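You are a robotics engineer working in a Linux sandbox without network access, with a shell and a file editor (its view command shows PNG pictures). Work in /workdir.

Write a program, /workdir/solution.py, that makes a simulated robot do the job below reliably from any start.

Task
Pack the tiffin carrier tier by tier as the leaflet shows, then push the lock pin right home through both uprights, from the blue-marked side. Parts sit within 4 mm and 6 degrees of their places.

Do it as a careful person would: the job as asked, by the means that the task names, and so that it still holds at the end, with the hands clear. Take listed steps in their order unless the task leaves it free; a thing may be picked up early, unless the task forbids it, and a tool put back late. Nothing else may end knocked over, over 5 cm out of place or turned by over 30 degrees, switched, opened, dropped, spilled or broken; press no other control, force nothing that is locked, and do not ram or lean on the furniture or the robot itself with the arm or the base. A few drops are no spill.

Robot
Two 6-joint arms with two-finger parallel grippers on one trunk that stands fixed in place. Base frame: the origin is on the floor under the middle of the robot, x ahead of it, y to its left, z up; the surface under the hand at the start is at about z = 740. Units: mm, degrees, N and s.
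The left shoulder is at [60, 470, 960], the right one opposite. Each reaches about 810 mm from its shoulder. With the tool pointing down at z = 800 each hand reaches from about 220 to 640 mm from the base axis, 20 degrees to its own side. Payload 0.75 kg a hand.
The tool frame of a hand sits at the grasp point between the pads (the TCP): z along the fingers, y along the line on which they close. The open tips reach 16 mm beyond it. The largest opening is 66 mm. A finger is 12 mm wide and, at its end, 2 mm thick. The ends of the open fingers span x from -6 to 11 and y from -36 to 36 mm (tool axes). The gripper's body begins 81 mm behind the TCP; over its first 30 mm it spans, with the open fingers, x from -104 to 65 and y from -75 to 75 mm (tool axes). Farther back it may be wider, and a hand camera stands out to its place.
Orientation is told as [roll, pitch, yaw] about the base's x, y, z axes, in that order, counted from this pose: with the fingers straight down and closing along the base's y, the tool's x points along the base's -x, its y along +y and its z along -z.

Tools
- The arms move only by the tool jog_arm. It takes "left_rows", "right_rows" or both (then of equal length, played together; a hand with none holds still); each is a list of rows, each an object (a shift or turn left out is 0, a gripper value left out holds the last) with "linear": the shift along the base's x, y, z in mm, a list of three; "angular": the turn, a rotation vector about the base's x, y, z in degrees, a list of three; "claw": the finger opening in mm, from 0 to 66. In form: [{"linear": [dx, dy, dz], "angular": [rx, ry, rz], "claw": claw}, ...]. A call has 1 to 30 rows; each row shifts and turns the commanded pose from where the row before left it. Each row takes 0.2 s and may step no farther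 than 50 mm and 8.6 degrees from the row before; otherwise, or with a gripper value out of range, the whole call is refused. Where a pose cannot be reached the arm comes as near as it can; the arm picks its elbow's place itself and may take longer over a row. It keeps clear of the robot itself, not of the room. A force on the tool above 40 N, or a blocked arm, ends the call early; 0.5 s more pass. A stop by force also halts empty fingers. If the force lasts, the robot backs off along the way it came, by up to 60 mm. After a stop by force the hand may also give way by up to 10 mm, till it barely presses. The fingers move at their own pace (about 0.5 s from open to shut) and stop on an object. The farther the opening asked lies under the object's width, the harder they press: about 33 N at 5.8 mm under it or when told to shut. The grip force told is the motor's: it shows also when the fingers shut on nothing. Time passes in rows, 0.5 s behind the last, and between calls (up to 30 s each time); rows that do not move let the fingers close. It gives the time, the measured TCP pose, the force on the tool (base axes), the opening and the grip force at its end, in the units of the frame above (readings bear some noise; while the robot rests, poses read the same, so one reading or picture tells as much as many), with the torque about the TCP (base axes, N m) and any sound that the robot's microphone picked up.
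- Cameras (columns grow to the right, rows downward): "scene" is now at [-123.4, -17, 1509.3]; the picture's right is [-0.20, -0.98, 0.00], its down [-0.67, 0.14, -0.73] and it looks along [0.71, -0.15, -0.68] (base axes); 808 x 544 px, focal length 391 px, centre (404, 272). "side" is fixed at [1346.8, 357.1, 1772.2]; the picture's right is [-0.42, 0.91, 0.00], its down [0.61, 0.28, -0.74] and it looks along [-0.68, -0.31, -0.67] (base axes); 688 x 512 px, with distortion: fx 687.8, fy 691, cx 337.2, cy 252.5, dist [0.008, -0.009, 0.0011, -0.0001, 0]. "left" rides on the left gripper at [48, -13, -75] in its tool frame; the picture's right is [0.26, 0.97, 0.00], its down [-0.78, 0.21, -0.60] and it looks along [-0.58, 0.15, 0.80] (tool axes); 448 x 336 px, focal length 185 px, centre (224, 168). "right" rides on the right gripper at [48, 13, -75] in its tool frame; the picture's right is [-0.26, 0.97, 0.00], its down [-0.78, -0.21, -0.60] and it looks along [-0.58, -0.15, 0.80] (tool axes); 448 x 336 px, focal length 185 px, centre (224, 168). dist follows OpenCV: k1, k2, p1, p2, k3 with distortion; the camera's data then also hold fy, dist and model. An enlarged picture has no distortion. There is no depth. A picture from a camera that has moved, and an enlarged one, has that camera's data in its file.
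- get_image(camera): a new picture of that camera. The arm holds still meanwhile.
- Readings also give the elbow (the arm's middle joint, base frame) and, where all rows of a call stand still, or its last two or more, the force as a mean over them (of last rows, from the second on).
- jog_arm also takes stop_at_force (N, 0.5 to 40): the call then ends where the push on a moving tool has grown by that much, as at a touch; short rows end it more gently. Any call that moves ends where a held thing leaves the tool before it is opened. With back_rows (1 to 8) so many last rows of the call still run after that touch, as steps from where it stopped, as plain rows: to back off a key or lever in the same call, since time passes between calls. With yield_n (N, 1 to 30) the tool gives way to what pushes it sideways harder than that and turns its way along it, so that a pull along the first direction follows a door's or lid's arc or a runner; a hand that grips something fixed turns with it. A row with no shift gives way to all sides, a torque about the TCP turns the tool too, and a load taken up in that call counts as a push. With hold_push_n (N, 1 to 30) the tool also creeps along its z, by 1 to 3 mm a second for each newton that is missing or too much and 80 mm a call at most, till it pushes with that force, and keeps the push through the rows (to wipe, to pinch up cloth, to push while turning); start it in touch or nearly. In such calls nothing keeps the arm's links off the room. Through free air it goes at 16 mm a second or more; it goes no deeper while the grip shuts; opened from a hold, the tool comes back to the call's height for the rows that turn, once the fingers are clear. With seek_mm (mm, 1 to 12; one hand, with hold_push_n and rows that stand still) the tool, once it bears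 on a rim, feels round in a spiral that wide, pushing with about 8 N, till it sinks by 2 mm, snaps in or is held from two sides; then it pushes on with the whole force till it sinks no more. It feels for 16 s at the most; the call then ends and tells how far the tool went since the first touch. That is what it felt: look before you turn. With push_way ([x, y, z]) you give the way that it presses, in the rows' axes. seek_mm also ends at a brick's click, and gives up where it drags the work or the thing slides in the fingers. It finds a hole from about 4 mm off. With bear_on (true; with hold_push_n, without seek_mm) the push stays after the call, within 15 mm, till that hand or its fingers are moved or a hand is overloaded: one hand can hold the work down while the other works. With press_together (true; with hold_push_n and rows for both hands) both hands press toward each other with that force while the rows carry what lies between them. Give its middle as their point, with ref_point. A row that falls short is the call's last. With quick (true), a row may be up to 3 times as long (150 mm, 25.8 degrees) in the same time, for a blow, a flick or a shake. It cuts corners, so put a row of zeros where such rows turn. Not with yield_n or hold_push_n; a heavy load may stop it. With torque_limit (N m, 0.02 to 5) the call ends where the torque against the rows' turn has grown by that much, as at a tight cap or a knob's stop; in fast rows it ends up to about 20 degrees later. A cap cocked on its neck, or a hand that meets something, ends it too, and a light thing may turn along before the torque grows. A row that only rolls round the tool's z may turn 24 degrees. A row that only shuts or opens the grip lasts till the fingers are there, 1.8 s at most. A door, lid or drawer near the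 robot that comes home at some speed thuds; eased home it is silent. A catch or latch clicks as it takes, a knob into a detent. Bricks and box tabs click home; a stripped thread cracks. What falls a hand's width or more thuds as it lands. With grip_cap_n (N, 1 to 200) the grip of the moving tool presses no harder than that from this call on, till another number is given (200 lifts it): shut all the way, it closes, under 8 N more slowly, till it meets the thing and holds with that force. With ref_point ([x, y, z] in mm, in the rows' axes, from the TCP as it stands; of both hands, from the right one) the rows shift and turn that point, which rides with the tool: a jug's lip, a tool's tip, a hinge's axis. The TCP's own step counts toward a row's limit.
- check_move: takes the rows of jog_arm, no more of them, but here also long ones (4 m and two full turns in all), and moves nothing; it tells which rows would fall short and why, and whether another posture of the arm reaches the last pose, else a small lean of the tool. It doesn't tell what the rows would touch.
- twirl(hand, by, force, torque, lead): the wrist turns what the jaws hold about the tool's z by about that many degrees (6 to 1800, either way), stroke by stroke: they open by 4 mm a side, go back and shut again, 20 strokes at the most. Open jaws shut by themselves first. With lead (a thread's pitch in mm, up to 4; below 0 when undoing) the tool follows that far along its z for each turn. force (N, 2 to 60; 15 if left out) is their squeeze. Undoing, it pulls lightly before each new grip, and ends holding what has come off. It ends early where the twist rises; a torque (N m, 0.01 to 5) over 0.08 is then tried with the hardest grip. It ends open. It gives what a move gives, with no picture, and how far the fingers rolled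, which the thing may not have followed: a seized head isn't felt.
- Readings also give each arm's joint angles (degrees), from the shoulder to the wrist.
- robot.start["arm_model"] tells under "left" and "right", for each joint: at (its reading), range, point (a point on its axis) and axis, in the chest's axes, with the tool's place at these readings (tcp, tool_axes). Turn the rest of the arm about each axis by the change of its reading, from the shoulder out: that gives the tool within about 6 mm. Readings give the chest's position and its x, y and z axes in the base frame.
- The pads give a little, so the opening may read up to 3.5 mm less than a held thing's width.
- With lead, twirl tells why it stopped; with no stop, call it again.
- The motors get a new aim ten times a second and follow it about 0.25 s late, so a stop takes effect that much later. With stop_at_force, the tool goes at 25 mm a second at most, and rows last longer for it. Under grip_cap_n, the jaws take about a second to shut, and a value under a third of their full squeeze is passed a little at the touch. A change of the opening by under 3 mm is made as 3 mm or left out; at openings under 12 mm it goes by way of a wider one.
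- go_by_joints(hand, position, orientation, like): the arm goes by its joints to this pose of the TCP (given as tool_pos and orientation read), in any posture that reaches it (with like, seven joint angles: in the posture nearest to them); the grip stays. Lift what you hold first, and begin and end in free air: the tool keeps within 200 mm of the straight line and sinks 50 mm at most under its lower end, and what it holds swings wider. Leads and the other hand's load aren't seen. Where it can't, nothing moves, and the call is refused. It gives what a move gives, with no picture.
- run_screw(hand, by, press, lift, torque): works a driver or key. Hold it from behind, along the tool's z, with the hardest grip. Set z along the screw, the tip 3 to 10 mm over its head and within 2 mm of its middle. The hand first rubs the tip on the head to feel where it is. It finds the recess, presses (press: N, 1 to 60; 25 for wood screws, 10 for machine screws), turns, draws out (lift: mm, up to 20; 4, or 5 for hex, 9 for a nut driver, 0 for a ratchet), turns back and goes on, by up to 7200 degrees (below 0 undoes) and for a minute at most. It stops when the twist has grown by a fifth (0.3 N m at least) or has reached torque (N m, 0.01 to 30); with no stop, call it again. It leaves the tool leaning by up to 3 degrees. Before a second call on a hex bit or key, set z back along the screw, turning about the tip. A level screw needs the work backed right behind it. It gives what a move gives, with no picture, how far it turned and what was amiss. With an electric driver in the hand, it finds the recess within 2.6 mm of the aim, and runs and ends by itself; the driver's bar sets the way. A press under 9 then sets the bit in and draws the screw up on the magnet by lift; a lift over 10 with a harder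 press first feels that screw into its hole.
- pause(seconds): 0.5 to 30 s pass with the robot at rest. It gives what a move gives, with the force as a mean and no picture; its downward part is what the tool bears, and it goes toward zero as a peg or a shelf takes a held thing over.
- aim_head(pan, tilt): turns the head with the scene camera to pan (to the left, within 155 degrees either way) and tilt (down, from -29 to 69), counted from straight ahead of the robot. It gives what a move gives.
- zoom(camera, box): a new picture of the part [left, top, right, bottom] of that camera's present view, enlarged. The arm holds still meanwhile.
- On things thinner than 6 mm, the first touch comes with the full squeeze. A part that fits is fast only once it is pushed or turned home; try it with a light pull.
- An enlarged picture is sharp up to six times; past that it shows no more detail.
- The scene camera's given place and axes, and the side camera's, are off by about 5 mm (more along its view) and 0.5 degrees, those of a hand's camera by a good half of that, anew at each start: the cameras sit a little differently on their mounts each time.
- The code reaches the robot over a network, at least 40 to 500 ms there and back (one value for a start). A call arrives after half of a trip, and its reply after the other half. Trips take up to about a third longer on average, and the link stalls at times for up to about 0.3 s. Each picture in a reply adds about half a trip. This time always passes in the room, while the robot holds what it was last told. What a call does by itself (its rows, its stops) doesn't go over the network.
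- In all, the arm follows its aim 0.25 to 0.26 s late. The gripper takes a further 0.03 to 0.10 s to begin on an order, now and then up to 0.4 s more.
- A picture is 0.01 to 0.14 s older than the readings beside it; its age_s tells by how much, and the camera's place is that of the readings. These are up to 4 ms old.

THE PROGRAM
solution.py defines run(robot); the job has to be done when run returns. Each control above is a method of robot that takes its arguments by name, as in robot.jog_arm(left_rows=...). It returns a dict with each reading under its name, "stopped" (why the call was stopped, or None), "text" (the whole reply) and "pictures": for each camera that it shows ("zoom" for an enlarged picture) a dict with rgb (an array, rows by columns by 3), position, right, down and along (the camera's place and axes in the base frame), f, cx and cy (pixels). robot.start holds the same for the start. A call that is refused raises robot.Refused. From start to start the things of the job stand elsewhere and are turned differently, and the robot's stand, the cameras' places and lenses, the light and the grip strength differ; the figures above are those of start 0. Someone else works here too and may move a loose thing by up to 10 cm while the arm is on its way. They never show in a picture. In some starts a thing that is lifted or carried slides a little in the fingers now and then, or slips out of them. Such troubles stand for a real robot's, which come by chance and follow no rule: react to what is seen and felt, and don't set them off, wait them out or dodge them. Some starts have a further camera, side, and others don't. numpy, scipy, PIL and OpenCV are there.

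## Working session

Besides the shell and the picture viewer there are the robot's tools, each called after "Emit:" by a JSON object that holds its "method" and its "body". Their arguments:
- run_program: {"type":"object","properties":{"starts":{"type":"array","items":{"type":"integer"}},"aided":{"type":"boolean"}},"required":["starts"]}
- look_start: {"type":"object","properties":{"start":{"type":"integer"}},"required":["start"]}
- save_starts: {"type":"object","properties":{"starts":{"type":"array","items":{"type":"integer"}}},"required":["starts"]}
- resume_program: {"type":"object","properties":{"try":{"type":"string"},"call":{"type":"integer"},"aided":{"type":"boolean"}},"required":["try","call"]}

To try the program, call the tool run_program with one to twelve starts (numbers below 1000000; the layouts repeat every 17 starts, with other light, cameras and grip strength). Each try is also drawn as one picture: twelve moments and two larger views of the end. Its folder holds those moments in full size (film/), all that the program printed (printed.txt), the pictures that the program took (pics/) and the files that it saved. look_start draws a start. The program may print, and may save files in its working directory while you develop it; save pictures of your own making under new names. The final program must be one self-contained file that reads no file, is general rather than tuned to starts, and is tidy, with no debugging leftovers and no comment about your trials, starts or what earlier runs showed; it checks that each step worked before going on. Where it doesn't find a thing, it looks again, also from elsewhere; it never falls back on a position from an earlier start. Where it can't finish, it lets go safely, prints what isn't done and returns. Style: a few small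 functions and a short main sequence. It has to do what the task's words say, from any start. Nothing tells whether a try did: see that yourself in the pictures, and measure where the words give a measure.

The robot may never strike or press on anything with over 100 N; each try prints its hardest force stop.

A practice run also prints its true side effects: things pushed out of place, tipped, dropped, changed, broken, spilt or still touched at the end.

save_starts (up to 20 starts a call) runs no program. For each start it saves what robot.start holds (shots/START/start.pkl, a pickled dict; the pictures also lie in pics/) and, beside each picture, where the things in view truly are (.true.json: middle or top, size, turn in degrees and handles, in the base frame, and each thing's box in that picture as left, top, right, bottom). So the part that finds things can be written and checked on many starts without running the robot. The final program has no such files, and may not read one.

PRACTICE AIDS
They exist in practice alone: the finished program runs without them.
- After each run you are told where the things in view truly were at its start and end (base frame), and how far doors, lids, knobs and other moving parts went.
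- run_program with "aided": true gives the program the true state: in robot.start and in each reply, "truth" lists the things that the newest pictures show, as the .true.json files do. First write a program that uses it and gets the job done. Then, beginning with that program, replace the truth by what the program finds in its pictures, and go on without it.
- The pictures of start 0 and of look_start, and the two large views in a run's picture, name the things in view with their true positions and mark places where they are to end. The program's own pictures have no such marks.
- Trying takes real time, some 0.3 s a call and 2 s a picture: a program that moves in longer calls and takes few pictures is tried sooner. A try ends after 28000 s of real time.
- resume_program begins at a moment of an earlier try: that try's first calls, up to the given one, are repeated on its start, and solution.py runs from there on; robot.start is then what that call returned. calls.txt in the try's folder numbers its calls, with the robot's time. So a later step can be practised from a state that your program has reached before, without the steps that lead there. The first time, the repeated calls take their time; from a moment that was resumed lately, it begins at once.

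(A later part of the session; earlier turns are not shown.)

```bash
cd /workdir && grep -E "True|PLAN|PRINT|left/|right/|claw|SURVEY|find.*(rice)" runs/030_start8/log.txt | grep -v -E "tier|lid|pin|scene/(frame|chut)" | cut -c1-205 | awk '$1>10' | head -90
```

```text
 12  252    find scene curry box [439.4 621.1 745. ] x1 True sc 0.82 0.82 0.82 n 127 d [ 1.9  6.5  0.1 -0.3  0.4  1.3] err [ 80.9 501.4   7.8] h5.0 l89.7/90
 13  252    find scene curry box [343.8 139.9 745. ] x1 True sc 0.81 0.81 0.81 n 140 d [ 2.3 -4.4 -0.6  0.  -0.   0. ] err [-4.6  5.7  7.4] h0.6 l89.9/90
 14  252    find scene rice box [ 617.2 -557.8  745. ] x1 False sc 0.59 0.58 0.58 n 182 d [ -0.3  -3.  -18.8   0.5  -2.4  -3.6] 
 15  252    find scene rice box [ 710.8 -495.8  745. ] x1 False sc 0.60 0.60 0.58 n 174 d [-6.1  3.8  0.1 -0.   0.  -0.2] 
 16  252    find scene rice box [ 414.  -519.5  745. ] x1 False sc 0.61 0.61 0.61 n 148 d [-3.5 -1.1  2.3  1.2 -7.5 -0.3] 
 17  252    find scene rice box [ 466.8 -552.6  745. ] x1 False sc 0.62 0.62 0.62 n 148 d [ 0.2  0.   0.4 -0.  -0.   0. ] 
 18  252    find scene rice box [ 613.8 -306.9  745. ] x1 True sc 0.79 0.79 0.79 n 184 d [ 5.1  1.6  7.7  8.5 -7.6 -7.4] err [ 5.9  8.3 -2.9] h0.5 l0.0/0
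 19  252    find scene rice box [566.9 584.8 745. ] x1 False sc 0.36 0.36 0.34 n 174 d [-6.8  2.6 -1.3  0.1 -0.  -0.1] 
 20  252    find scene rice box [746.3 217.4 745. ] x1 False sc 0.46 0.46 0.45 n 185 d [-12.1   6.4 -12.1  -0.    0.2   0.1] 
 21  252    find scene rice box [719.7 -61.3 745. ] x1 False sc 0.51 0.50 0.50 n 162 d [-16.4  16.1 -18.3   6.2  -1.5  -0.9] 
 22  252    find scene rice box [732.8  83.1 745. ] x1 False sc 0.46 0.46 0.45 n 172 d [ -2.4   8.4 -16.    0.1   2.9   1.5] 
 23  252    find scene rice box [565.9 642.  745. ] x1 False sc 0.22 0.22 0.22 n 173 d [ 1.7 -0.1  4.   0.  -0.1  0. ] 
 24  252    find scene rice box [770.  575.9 745. ] x1 False sc 0.36 0.36 0.36 n 198 d [-6.8 -2.4  0.3 -3.   5.3  5.1] 
 29  252    find scene chutney pot [ 469.3 -253.   745. ] x1 True sc 0.73 0.72 0.72 n 140 d [ 4.7  9.3  1.4 23.8 -0.   0.1] err [ 7.1  7.  -4.3] h0.0 l0.0/0
 30  252    find scene chutney pot [ 420.8 -405.5  745. ] x1 True sc 0.77 0.77 0.77 n 139 d [  8.  -6. -11.   0.  -0.   0.] err [2.5 9.6 3.1] h-0.0 l0.0/0
 37  252    scene/curry box True sc 0.82 n 127 d [ 4.1  3.5 -0.9  0.  -0.   0.2] err [ 80.5 500.5   8.9] h5.0 l89.7/90
 38  252    scene/curry box True sc 0.82 n 140 d [ 1.1 -2.1 -0.3  0.  -0.   0. ] err [-4.7  5.8  8. ] h0.6 l89.9/90
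 39  252    scene/rice box True sc 0.79 n 184 d [-4.2 -2.7  4.8  0.  -0.1 -0. ] err [ 5.3  8.8 -2. ] h0.5 l0.0/0
 44  252    find scene rice box [ 567.6 -664.   745. ] x1 False sc 0.54 0.53 0.53 n 180 d [-11.5   0.3  -8.3  -0.2  -0.3  -0. ] 
 45  252    find scene rice box [ 401.8 -509.5  745. ] x1 False sc 0.62 0.62 0.62 n 148 d [-1.5 -0.  -2.5  0.1 -0.4 -0. ] 
 46  252    find scene rice box [ 706.4 -494.1  745. ] x1 False sc 0.52 0.52 0.51 n 140 d [-17.1  10.6   0.    0.    0.    0. ] 
 47  252    find scene rice box [ 619.6 -553.4  745. ] x1 False sc 0.55 0.55 0.55 n 174 d [-2.3 -1.6 -0.1 -0.  -0.   0.1] 
 48  252    find scene rice box [567.  584.7 745. ] x1 False sc 0.44 0.43 0.43 n 193 d [-3.1  0.8 -0.5  0.4  0.2  0. ] 
 49  252    find scene rice box [746.4 217.6 745. ] x1 False sc 0.46 0.42 0.42 n 180 d [-2.4 -8.9 11.   0.9 -8.8 -7.4] 
 50  252    find scene rice box [720.3 -63.3 745. ] x1 False sc 0.49 0.48 0.48 n 154 d [  4.6  32.4 -32.1   4.8  -5.6  -1.1] 
 51  252    find scene rice box [732.9  83.1 745. ] x1 False sc 0.47 0.47 0.47 n 172 d [ -1.3   8.3 -15.9  -0.1   0.3   0.1] 
 52  252    find scene rice box [566.1 650.2 745. ] x1 False sc 0.34 0.34 0.34 n 190 d [ 1.  -2.2  0.   0.  -0.   0.3] 
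 53  252    find scene rice box [753.5 576.6 745. ] x1 False sc 0.33 0.33 0.32 n 185 d [-0.5 -0.3  0.3 -0.1 -0.   0. ] 
 58  252 SURVEY missing ['rice box', 'chutney pot', 'chutney pot'] fences 1641
 58  252 PLAN ('2.0', 'curry box', 'left', 'lean 90', 21, array([448.2, 618.6, 771.8]), array([408.4, 634.1, 752.9]), '-30', 'table 1.6') 38.00000000000001
 61  392  claw 37 36.8
 62  392    fingers True sc 0.90 n 74 d [-1.7  0.9  3.5 -0.1 -0.1  0.2] 
 63  392    left/curry box True sc 0.71 n 127 d [-9.4 -4.8 -6.1  0.9  4.7 -1.6] err [ 81.3 501.    7.6] h5.1 l89.7/90
 65  395    left/curry box True sc 0.73 n 136 d [-1.3 -2.3 -1.  -0.5  0.1 -0.1] err [ 82.6 501.6   6.3] h5.1 l89.5/90
 67  398    left/curry box True sc 0.69 n 122 d [-1.4 -1.7 -0.1 -0.8  0.3  0.1] err [ 83.6 502.3   5.3] h5.2 l89.0/90
 69  401  claw 0 20.8
 71  403    left/curry box True sc 0.72 n 108 d [ 0.2 -0.1 -0.5  1.1 -0.2 -0.5] err [ 82.8 501.1  28.5] h4.8 l89.8/90
 71  403 PLAN ('2.1', 'curry box', 'left', 'lean 91', 21, array([450.4, 619.1, 791.4]), array([408.4, 634.1, 752.9]), '-30', 'table 1.6') 38.00000000000001
 74  412    left/curry box True sc 0.80 n 111 d [-0.1  0.3  0.  -0.1  0.2 -0. ] err [ 44.4 495.6  41. ] h119.8 l37.8/90
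 75  412    scene/curry box True sc 0.81 n 158 d [-0.1 -0.9 -3.6  1.1 -0.9  1.8] err [ 45.1 496.7  38.5] h120.7 l38.8/90
 77  416    left/curry box True sc 0.77 n 112 d [ 0.3 -0.   0.  -0.1  0.1 -0.8] err [ 47.8 494.8  21.1] h119.4 l38.3/90
 78  416    scene/curry box True sc 0.80 n 157 d [-0.1  0.5 -1.6  0.2 -0.3  0.7] err [ 47.8 495.4  21. ] h119.8 l38.4/90
 80  418    left/curry box True sc 0.78 n 111 d [ 0.1 -0.   0.  -0.  -0.  -0.4] err [ 47.6 495.8  12.8] h119.7 l38.3/90
 81  418    scene/curry box True sc 0.78 n 157 d [ 0.2  0.3 -1.4  0.1 -0.2  0.4] err [ 47.7 496.   12.7] h119.9 l38.4/90
 83  423  claw 39 39.2
 85  426    left/curry box True sc 0.80 n 160 d [ 0.7  2.9  3.5  0.  -0.1 -1.3] err [ 54.5 507.5  -8.6] h118.7 l0.1/90
 86  426    scene/curry box True sc 0.72 n 169 d [ 0.1 -1.4  3.1 -0.1  0.1 -0.2] err [ 55.3 508.2  -8.5] h118.6 l0.1/90
 94  438    scene/curry box True sc 0.72 n 169 d [-0.5 -3.1  2.8 -0.1 -0.   0. ] err [ 55.4 508.1  -8.4] h118.6 l0.1/90
 95  438    scene/curry box True sc 0.82 n 140 d [ 0.4 -0.9 -0.1 -0.   0.  -0. ] err [-4.6  4.7  7.2] h0.6 l89.9/90
 96  438    scene/rice box True sc 0.79 n 184 d [-2.8 -1.8  3.2  0.  -0.1 -0. ] err [ 4.3  8.2 -1.9] h0.4 l0.0/0
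101  438    find scene rice box [ 696.7 -647.9  745. ] x1 False sc 0.60 0.59 0.59 n 145 d [ 0.1  0.1  0.1 -0.3 -0.4  0.1] 
102  438    find scene rice box [657.1 613.8 745. ] x1 False sc 0.51 0.50 0.50 n 112 d [  2.3   4.2  -2.2 -12.6   1.5   1. ] 
103  438    find scene rice box [ 709.9 -509.2  745. ] x1 False sc 0.57 0.56 0.56 n 173 d [-8.1  3.2  0.  -0.5  0.7 -3.2] 
104  438    find scene rice box [ 612.8 -554.4  745. ] x1 False sc 0.55 0.54 0.54 n 180 d [-8.2  0.2 -6.6  0.1  0.  -0. ] 
105  438    find scene rice box [565.9 582.7 745. ] x1 False sc 0.44 0.44 0.41 n 194 d [-1.6 -0.2  0.1 -0.2  0.  -0. ] 
106  438    find scene rice box [745.3 215.3 745. ] x1 False sc 0.46 0.46 0.44 n 186 d [-5.6  2.9 -5.5 -0.   0.1  0.1] 
107  438    find scene rice box [718.8 -62.6 745. ] x1 False sc 0.46 0.46 0.46 n 175 d [-11.9  -6.2   5.6  -8.7   2.8   0.6] 
108  438    find scene rice box [732.3  82.7 745. ] x1 False sc 0.46 0.45 0.45 n 175 d [-1.6  1.3 -2.6 -0.1  2.3  1.2] 
109  438    find scene rice box [775.6 574.1 745. ] x1 False sc 0.32 0.32 0.32 n 175 d [ 2.5  4.4 -2.9  0.2  0.2  0.3] 
110  438    find scene rice box [750.9 309.2 745. ] x1 False sc 0.50 0.50 0.50 n 175 d [-0.3  1.6 -0.2  2.3 -0.7  0.9] 
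115  438 SURVEY missing ['rice box', 'chutney pot', 'chutney pot'] fences 1650
115  438 PLAN ('3.1', 'curry box', 'left', 'lean 90', 21, array([344.4, 151.1, 776.3]), array([348.5, 152.6, 756.8]), '15', 'table 1.2') 38.00000000000001
118  497  claw 37 38.8
119  497    left/curry box True sc 0.89 n 167 d [-5.7  7.5  3.1  0.  -0.1  0.4] err [-1.3  5.2  2.5] h0.7 l89.9/90
121  499    left/curry box True sc 0.80 n 153 d [ 0.2 -0.1 -0.2 -0.5 -0.   0.1] err [-1.5  5.1  2.8] h0.7 l90.2/90
123  501    left/curry box True sc 0.75 n 143 d [ 0.1  0.7 -0.1  0.1 -0.1 -0.3] err [-1.4  5.2  2.5] h0.7 l90.1/90
125  504  claw 0 20.8
127  506    left/curry box True sc 0.79 n 131 d [-0.2  0.1 -0.3  0.5 -0.3 -0.6] err [-1.1  5.4  2.2] h-0.0 l90.0/90
127  506 PLAN ('1.8', 'curry box', 'left', 'lean 89', 21, array([347.8, 152.8, 795.3]), array([348.5, 152.6, 756.8]), '15', 'table 1.2') 38.00000000000001
130  518    left/curry box True sc 0.79 n 131 d [-0.2  0.4  0.1  0.4  0.2  1. ] err [-1.5  3.9  2.6] h0.0 l37.1/38
133  521    left/curry box True sc 0.76 n 130 d [-0.   0.2 -0.  -0.1  0.   0.2] err [-1.1  4.3  2.2] h0.3 l37.9/38
136  523    left/curry box True sc 0.76 n 130 d [-0.   0.1  0.   0.   0.   0. ] err [-1.3  4.4  2.4] h-0.1 l37.8/38
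139  527  claw 39 38.8
141  530    left/curry box True sc 0.82 n 169 d [ 0.7  3.1  2.   0.2 -0.1 -8.6] err [-1.3  3.7  0.2] h0.5 l0.2/0
150  542    scene/curry box True sc 0.73 n 169 d [-0.4 -2.9  2.6 -0.   0.  -0. ] err [ 63.3 485.4   0.6] h-37.4 l0.1/0
151  542    scene/curry box True sc 0.85 n 177 d [ 1.2  1.8  0.9  0.2 -0.1  0.2] err [-0.3  5.5  0.4] h0.7 l0.4/0
152  542    scene/rice box True sc 0.79 n 184 d [-2.2 -1.5  2.5  0.  -0.1 -0. ] err [ 3.9  7.7 -1.7] h0.5 l0.1/0
157  542    find scene rice box [651.6 612.7 745. ] x1 False sc 0.47 0.47 0.47 n 134 d [ -2.9  -1.   13.1   7.2 -12.8   1. ] 
158  542    find scene rice box [ 698.2 -645.7  745. ] x1 False sc 0.57 0.56 0.55 n 126 d [-12.2 -13.4  -9.8  -1.5  -0.   -0. ] 
159  542    find scene rice box [ 613.9 -555.5  745. ] x1 False sc 0.54 0.53 0.53 n 180 d [ 1.3 -0.1  0.9 -0.1 -0.1 -0. ] 
160  542    find scene rice box [779.3 151.4 745. ] x1 False sc 0.62 0.55 0.54 n 143 d [-63.    3.7  43.6  -2.1   7.6   1.9] 
161  542    find scene rice box [565.7 581.8 745. ] x1 False sc 0.43 0.42 0.37 n 186 d [ 19.9  11.4 -19.8   9.3  17.8   7.5] 
162  542    find scene rice box [744.8 214.8 745. ] x1 False sc 0.46 0.46 0.46 n 185 d [-10.9   5.8 -10.9   0.    0.    0. ] 
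163  542    find scene rice box [719.4 -62.1 745. ] x1 False sc 0.50 0.50 0.50 n 162 d [-12.8  18.5 -22.5   5.8  -4.1  -2.5] 
164  542    find scene rice box [731.6  79.5 745. ] x1 False sc 0.45 0.45 0.45 n 168 d [-0.2 -1.5  2.9 -0.  -0.2 -0.1] 
165  542    find scene rice box [766.3 573.  745. ] x1 False sc 0.30 0.29 0.29 n 176 d [ 1.9  1.  -3.4 -3.3 -0.1 -0.1] 
166  542    find scene rice box [749.5 308.6 745. ] x1 False sc 0.50 0.50 0.49 n 175 d [-0.  0. -0.  0. -0.  0.] 
171  542 SURVEY missing ['rice box', 'chutney pot', 'chutney pot'] fences 1650
171  542 PRINT [('curry box', 0), ('curry box', 0), ('rice box', 0), ('rice box', False), ('chutney pot', 0), ('chutney pot', 0), ('chutney pot', False), ('chutney pot', False)]
```

```bash
cd /workdir && cat build.sh && wc -l src/*.py && cat src/a_geometry.py
```

```text
#!/bin/sh
cd /workdir; cat src/[a-e]_*.py > core.py
if [ "$1" = final ]; then cp core.py solution.py; else cat core.py dev/hook.py $1 > solution.py; fi
python3 -m py_compile solution.py && wc -l core.py
  361 src/a_geometry.py
  389 src/b_vision.py
  195 src/c_arm.py
  191 src/d_cell.py
  559 src/e_task.py
 1695 total
"""Pack the tiffin carrier tier by tier and lock it with its pin.

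Parts are found by colour and measured by fitting their edges in the pictures.
One Kalman filter holds their poses together with the errors of the arms and
cameras, so every close look also corrects the reach. Units: mm and degrees.
"""
from collections import namedtuple
from functools import lru_cache
from itertools import product

import cv2
import numpy as np
from numpy.lib.stride_tricks import sliding_window_view
from numpy.linalg import inv, norm, solve
from scipy.spatial import ConvexHull
from scipy.spatial.transform import Rotation

TABLE, TRUNK_X, FALLEN_LEAN = 740.0, 60.0, 55.0
DOWN = np.diag([-1.0, 1.0, -1.0, 1.0])


class Trouble(Exception):
    """A step did not work out, but may after a new look."""


class Stuck(Exception):
    """The job cannot be finished."""


# ---------------------------------------------------------------------- poses

def poses(twists):
    """4x4 poses from rows of a shift and a rotation vector."""
    twists = np.asarray(twists, float)
    out = np.zeros(twists.shape[:-1] + (4, 4))
    spin = Rotation.from_rotvec(np.radians(twists[..., 3:]).reshape(-1, 3))
    out[..., :3, :3] = spin.as_matrix().reshape(out[..., :3, :3].shape)
    out[..., :3, 3] = twists[..., :3]
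    out[..., 3, 3] = 1
    return out


def pose(x=0, y=0, z=0, rx=0, ry=0, rz=0):
    out = np.eye(4)
    out[:3, :3] = cv2.Rodrigues(np.radians([float(rx), float(ry), float(rz)]))[0]
    out[:3, 3] = x, y, z
    return out


def twist(start, end):
    """The shift and rotation vector from one pose to another, in the axes of the first."""
    step = inv(start) @ end
    return np.r_[step[:3, 3], np.degrees(Rotation.from_matrix(step[:3, :3]).as_rotvec())]


def apply(frames, points):
    return points @ np.swapaxes(frames[..., :3, :3], -1, -2) + frames[..., None, :3, 3]


def position(frame):
    return frame[:3, 3]


def apart(frames, other):
    """The level distance between poses."""
    return norm(frames[..., :2, 3] - other[:2, 3], axis=-1)


def heading(frames):
    return np.degrees(np.arctan2(frames[..., 1, 0], frames[..., 0, 0]))


def lean(frame):
    return np.degrees(np.arccos(np.clip(frame[2, 2], -1, 1)))


def level(frame, z):
    """The pose set upright at that height."""
    return pose(*position(frame)[:2], z, rz=heading(frame))


def slid_to(frame, eye, z):
    """The pose moved along the line of sight from that eye, to that height."""
    ray = position(frame) - position(eye)
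    return pose(*ray * (z - frame[2, 3]) / ray[2]) @ frame


def between(start, end, step):
    """Poses on the straight way, about step mm apart, without the start."""
    way = twist(start, end)
    count = int(max(norm(way[:3]) / step, 3 * norm(way[3:]) / step)) + 1
    return start @ poses(np.linspace(0, 1, count + 1)[1:, None] * way)


def circle(radius, z, count):
    angle = np.arange(count) * 2 * np.pi / count
    return np.c_[radius * np.cos(angle), radius * np.sin(angle), np.full(count, z)]


# --------------------------------------------------------------------- shapes

class Shape:
    """Edge samples to look for in pictures, and convex blocks that hide things and take up room."""

    def __init__(self):
        self.samples, self.blocks = [], []

    def line(self, start, end, count, radius=0):
        """A straight edge or, with a radius, the two outlines of a cylinder about it."""
        way = np.subtract(end, start)
        for share, side in product((np.arange(count) + 0.5) / count, {radius, -radius}):
            self.samples.append(np.r_[start + share * way, way / norm(way), side])

    def ring(self, radius, z, count, bead=0):
        """A round edge or, with a bead, the outer outline of a tube of that radius along it."""
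        self.samples += [(x, y, z, -y / radius, x / radius, 0, bead) for x, y, _ in circle(radius, z, count)]

    def cuboid(self, xs, ys, zs):
        self.blocks.append(list(product(xs, ys, zs)))

    def drum(self, *rims):
        self.blocks.append(np.vstack([circle(radius, z, 20) for radius, z in rims]))

    def wall(self, inner, outer, zs):
        piece = np.array(list(product((inner + 0.3, outer - 0.4), (-7, 7), zs)))
        self.blocks += [apply(pose(rz=angle), piece) for angle in range(0, 360, 12)]

    def finish(self, placed=np.eye(4)):
        samples = np.array(self.samples).reshape(-1, 7)
        self.points = apply(placed, samples[:, :3])
        self.tangents = samples[:, 3:6] @ placed[:3, :3].T
        self.radii = samples[:, 6:]
        self.blocks = [apply(placed, np.array(block, float)) for block in self.blocks]
        faces = [np.unique(ConvexHull(block).equations.round(4), axis=0) for block in self.blocks]
        self.faces = np.vstack(faces).astype(np.float32)
        self.first_faces = np.cumsum([0] + [len(f) for f in faces[:-1]])
        self.corners = np.vstack(self.blocks)
        self.size, self.radius = norm(self.corners, axis=1).max(), norm(self.corners[:, :2], axis=1).max()
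        return self

    def edges(self, eye):
        """The edge samples as they lie for an eye at that place."""
        sight = eye - self.points
        sight -= self.tangents * (sight * self.tangents).sum(1, keepdims=True)
        distance = norm(sight, axis=1, keepdims=True)
        sight, sine = sight / distance, np.clip(self.radii / distance, -1, 1)
        return self.points + self.radii * (np.cross(self.tangents, sight) * np.sqrt(1 - sine ** 2) + sight * sine)

    def resting(self, angle):
        """The pose in which the shape lies on the origin when tipped so far about x."""
        _, y, z = apply(pose(rx=angle), self.corners).T
        return pose(0, -(y.min() + y.max()) / 2, -z.min(), rx=angle)

    def heights(self, points):
        return points.astype(np.float32) @ self.faces[:, :3].T + self.faces[:, 3]

    def distance(self, points):
        """The least distance of the points from the blocks, negative inside."""
        if not len(points):
            return np.inf
        return np.maximum.reduceat(self.heights(points), self.first_faces, 1).min()

    def hides(self, points, eye):
        near, far = self.heights(points) + 0.35, self.heights(eye) + 0.35
        with np.errstate(all='ignore'):
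            crossing = near / (near - far)
        enter = np.maximum.reduceat(np.where(near > 0, np.where(far > 0, 2, crossing), 0), self.first_faces, 1)
        leave = np.minimum.reduceat(np.where((far > 0) & (near <= 0), crossing, 1), self.first_faces, 1)
        return (enter < leave).any(1)


UPRIGHT_X, UPRIGHT_TOP, HOLE_Z = 69.0, 179.0, 164.2
TIER_HEIGHT, FLOOR_Z, BOX_KNOB_Y = 48.0, 6.0, 25.8
PIN_HEAD, PIN_TIP = 13.0, 169.0
FINGER_X, FINGER_Z = 2.5, 16.4


def frame_shape():
    """The blue upright stands on the +x side."""
    shape = Shape()
    for radius, z in ((64, 3.7), (61, 8.5), (57.8, 8.5), (57, 3.7)):
        shape.ring(radius, z, 48)
    shape.drum((64, 0), (64, 3.7))
    shape.wall(57.8, 61, (3, 8.5))
    for end, side in product((1, -1), (1, -1)):
        faces = (end * (UPRIGHT_X - 1.5), end * (UPRIGHT_X + 1.5))
        outline = ((side * 9, 0), (side * 9, 171.5), (side * 4.2, UPRIGHT_TOP), (0, UPRIGHT_TOP))
        for x in faces:
            shape.line((x, side * 9, 10), (x, side * 9, 171), 28)
            shape.line((x, *outline[1]), (x, *outline[2]), 4)
            shape.line((x, *outline[2]), (x, *outline[3]), 2)
            shape.line((x, side * 4.25, HOLE_Z - 4.25), (x, side * 4.25, HOLE_Z + 4.25), 4)
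            shape.line((x, -4.25, HOLE_Z + side * 4.25), (x, 4.25, HOLE_Z + side * 4.25), 4)
        shape.blocks.append([(x, y, z) for x in faces for y, z in outline + ((-side, 0),)])
    return shape.finish()


def tier_shape(dividers):
    """The forks and the first divider lie along x."""
    shape = Shape()
    for radius, z, count in ((60, TIER_HEIGHT, 72), (57.9, TIER_HEIGHT, 72), (60, 4.8, 48), (57, FLOOR_Z, 48)):
        shape.ring(radius, z, count)
    shape.line((0, 0, 5), (0, 0, TIER_HEIGHT), 8, radius=60)
    shape.drum((55, 0), (58, FLOOR_Z))
    shape.wall(57.9, 60, (4.8, TIER_HEIGHT))
    for angle in dividers:
        for side in (0.8, -0.8):
            shape.line(*apply(pose(rz=angle), np.array([(-56, side, 20), (56, side, 20)])), 20)
        shape.blocks.append(apply(pose(rz=angle), np.array(list(product((-57, 57), (-0.8, 0.8), (0, 20))))))
    for end, side in product((1, -1), (1, -1)):
        for y in (side * 10.2, side * 13.8):
            shape.line((end * 60, y, 38), (end * 76, y, 38), 5)
            shape.line((end * 60, y, 26), (end * 76, y, 26), 3)
            shape.line((end * 76, y, 26), (end * 76, y, 38), 3)
        shape.cuboid((end * 59, end * 76), (side * 10.2, side * 13.8), (26, 38))
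    return shape.finish()


def with_knob(shape, foot, bulge, top):
    """Add a knob with these three rims, each a radius and a height."""
    for rim in (foot, bulge, top):
        shape.ring(*rim, int(bulge[0] * 2))
    shape.line((0, 0, foot[1]), (0, 0, bulge[1]), 5, radius=(foot[0] + bulge[0]) / 2)
    shape.drum(foot, bulge, top)
    return shape.finish()


def box_shape():
    """The knob stands on the z axis and the round side faces +y."""
    shape = Shape()
    angle = np.radians(np.linspace(3, 177, 13))
    outline = np.c_[55 * np.cos(angle), 55 * np.sin(angle) - BOX_KNOB_Y]
    foot = outline * (0.963, 0.925) + (0, 0.2)
    for corners, z, share in ((outline, 21, 4), (outline, 17.8, 2), (outline, 3.5, 1), (foot, 0, 2)):
        for i in range(len(corners)):
            shape.line((*corners[i - 1], z), (*corners[i], z), share if i else 8 * share)
    for corner in outline[[0, -1]]:
        shape.line((*corner, 4), (*corner, 18), 3)
    shape.blocks.append([(*corner, z) for corners, z in ((outline, 21), (outline, 3.5), (foot, 0)) for corner in corners])
    return with_knob(shape, (6.45, 21), (7.4, 31.7), (6, 34))


def pot_shape():
    shape = Shape()
    for radius, z, count in ((20.9, 20.9, 48), (21, 17.9, 32), (20.8, 3.3, 12), (19, 0, 28)):
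        shape.ring(radius, z, count)
    shape.line((0, 0, 4), (0, 0, 18), 6, radius=20.9)
    shape.drum((19, 0), (20.8, 3.3), (21, 20.9))
    return with_knob(shape, (6.45, 20.9), (7.45, 31.8), (6, 34))


def lid_shape():
    shape = Shape()
    shape.ring(60, 6, 96, bead=0.8)
    shape.drum((54, 0), (60.6, 5.3), (60.3, 6.6))
    return with_knob(shape, (11.7, 7), (13.2, 23), (11.9, 26))


def pin_shape():
    """The middle of the head is the origin and the tip lies on the +x side."""
    shape = Shape()
    shape.line((0, 0, PIN_HEAD), (0, 0, PIN_TIP - 6), 40, radius=2.9)
    shape.line((0, 0, 3 - PIN_HEAD), (0, 0, PIN_HEAD - 3), 10, radius=12)
    for radius, z, count in ((9, -PIN_HEAD, 24), (9, PIN_HEAD, 24), (1, PIN_TIP, 8)):
        shape.ring(radius, z, count)
    shape.drum((9, -PIN_HEAD), (12, 3 - PIN_HEAD), (12, PIN_HEAD - 3), (9, PIN_HEAD))
    shape.drum((2.9, PIN_HEAD), (2.9, PIN_TIP - 6), (1, PIN_TIP))
    return shape.finish(pose(ry=90))


@lru_cache(maxsize=None)
def hand_shape(opening, fingers_only=False):
    """The gripper in its tool frame; the edge samples outline the fingertips for its own camera."""
    shape = Shape()
    for side in (1, -1):
        front, back = (np.array([x, side * opening / 2, FINGER_Z]) for x in (5.25, -5.25))
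        shape.line(front, front + (5.3, side * 15.1, -30), 16)
        shape.line(back, back + (-10.5, side * 2.8, -30), 16)
        shape.line(front, back, 5)
        sections = ((5.5, FINGER_Z, (0, 2)), (28.5, -48, (4, 27)), (28.5, -58, (5, 27)), (20, -74, (5, 27)))
        shape.blocks.append([(end * x, side * (opening / 2 + y), z)
                             for x, z, ys in sections for y in ys for end in (1, -1)])
    if not fingers_only:
        shape.cuboid((-24, 24), (-75, 75), (-101, -73))
        shape.cuboid((20, 63), (-24, 24), (-98, -72))
        shape.cuboid((-113, -25), (-23, 23), (-140, -88))
        shape.cuboid((-40, 34), (-40, 40), (-235, -96))
    return shape.finish(pose(x=FINGER_X))


@lru_cache(maxsize=None)
def forearm_shape():
    shape = Shape()
    shape.cuboid((-40, 340), (-48, 48), (-48, 48))
    return shape.finish()


# ---------------------------------------------------------------------- parts

# A grip is a tool pose in the part's frame, the width that the fingers close on, and how awkward it is.
Grip = namedtuple('Grip', 'tool width cost')


def grip_at(point, roll, tilt, depth):
    """The tool pose that has the point between its pads, so far up from the fingertips."""
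    return pose(*point, rz=roll) @ pose(ry=tilt) @ DOWN @ pose(-FINGER_X, 0, depth - FINGER_Z)


def knob_grips(z, width):
    return [Grip(grip_at((0, 0, z), roll, tilt, 7.3 - abs(tilt) / 18), width, (tilt / 20) ** 2)
            for roll in range(0, 360, 15) for tilt in (0, 12, -12, 24, -24, 35, -35, 42, -42, 47, -47, -51)]


def wall_grips():
    return [Grip(pose(rz=side + aside) @ grip_at((59, 0, 36), roll, tilt, 11), 2, (tilt / 10) ** 2 + (aside / 30) ** 2)
            for side, aside, roll, tilt in product((90, -90), range(-40, 41, 10), (90, -90), (0, 10, -10, 20, -20))]


def upright_grips():
    return [Grip(grip_at((x, 0, 156), roll, tilt, 8 + abs(tilt) / 5), 3, (tilt / 20) ** 2)
            for x, roll, tilt in product((UPRIGHT_X, -UPRIGHT_X), (90, -90), range(-45, 46, 15))]


def pin_grips():
    return [Grip(grip_at((-3, 0, 0), roll, tilt, 3.3 - abs(tilt) / 15), 24, (tilt / 15) ** 2 + (roll > 0))
            for roll, tilt in product((0, 180), range(-30, 31, 10))]


def fallen_pot_grips():
    return [Grip(grip_at((0, 0, 11), roll + askew, tilt, 7), 42, abs(askew) / 15)
            for roll, askew, tilt in product((90, -90), (0, 15, -15), range(-165, 181, 15))]


def fallen_box_grips():
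    """Across lid and bottom from the round side or the straight one, and across both sides from below."""
    spots = [(pose(0, -BOX_KNOB_Y, 10.5, rz=angle) @ pose(y=46, rx=-90), 21) for angle in (0, 25, -25)]
    spots += [(pose(x, 11 - BOX_KNOB_Y, 10.5, rx=90), 21) for x in (20, -20)] + [(pose(0, 3, 6, rx=180), 50)]
    return [Grip(spot @ pose(rx=askew) @ grip_at((0, 0, 0), roll, tilt, 7), width, (tilt / 20) ** 2 + abs(askew) / 5)
            for (spot, width), askew, roll, tilt in product(spots, (0, 12, -12), (0, 180), (0, 20, -20))]


# Colours are logarithms relative to the table's: brightness, red over green, blue over green.
# The blob is the radius and the height of the coloured patch. A part looks the same again after the turn.
# Freedom tells which of its three shifts and three turns matter. Falls are the angles that it may lie at after a drop.
Kind = namedtuple('Kind', 'name count shape colour blob turn freedom grips falls fallen_grips', defaults=[(), []])
PALE, STEEL = (0.3, -0.15, 0.3), (0.25, -0.17, 0.35)
COLOUR_SLACK = {PALE: (0.25, 0.09, 0.12), STEEL: (0.35, 0.11, 0.11)}
ANY, ROUND, FLAT = np.ones(6), np.array([1, 1, 1, 1, 1, 0.01]), np.array([1, 1, 0.05, 0.02, 0.02, 1])
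FRAME = Kind('frame', 1, frame_shape(), STEEL, (58, 4), 180, ANY, upright_grips())
GREEN = Kind('green tier', 1, tier_shape([0]), (-0.38, -0.68, 0.04), (62, 36), 180, ANY, wall_grips())
YELLOW = GREEN._replace(name='yellow tier', shape=tier_shape([0, 90]), colour=(-0.25, 0.02, -0.65))
RED = GREEN._replace(name='red tier', colour=(-0.75, 0.73, 0.18))
LID = Kind('lid', 1, lid_shape(), PALE, (58, 14), 1, ROUND, knob_grips(17, 26))
RICE = Kind('rice box', 2, box_shape(), PALE, (30, 26), 360, ANY, knob_grips(29, 15),
            (90, -90, 145, -150), fallen_box_grips())
CURRY = RICE._replace(name='curry box', colour=(-0.31, 0.29, -0.49))
POT = Kind('chutney pot', 4, pot_shape(), (-0.46, -0.48, -0.42), (21, 26), 1, ROUND, knob_grips(29, 15),
           (90, 140, 180), fallen_pot_grips())
PIN = Kind('lock pin', 1, pin_shape(), (-0.48, -0.66, 0.84), (13, 21), 360, np.roll(ROUND, -2), pin_grips())
TIERS = (GREEN, YELLOW, RED)
KINDS = (FRAME, GREEN, YELLOW, RED, LID, CURRY, RICE, POT, PIN)
```

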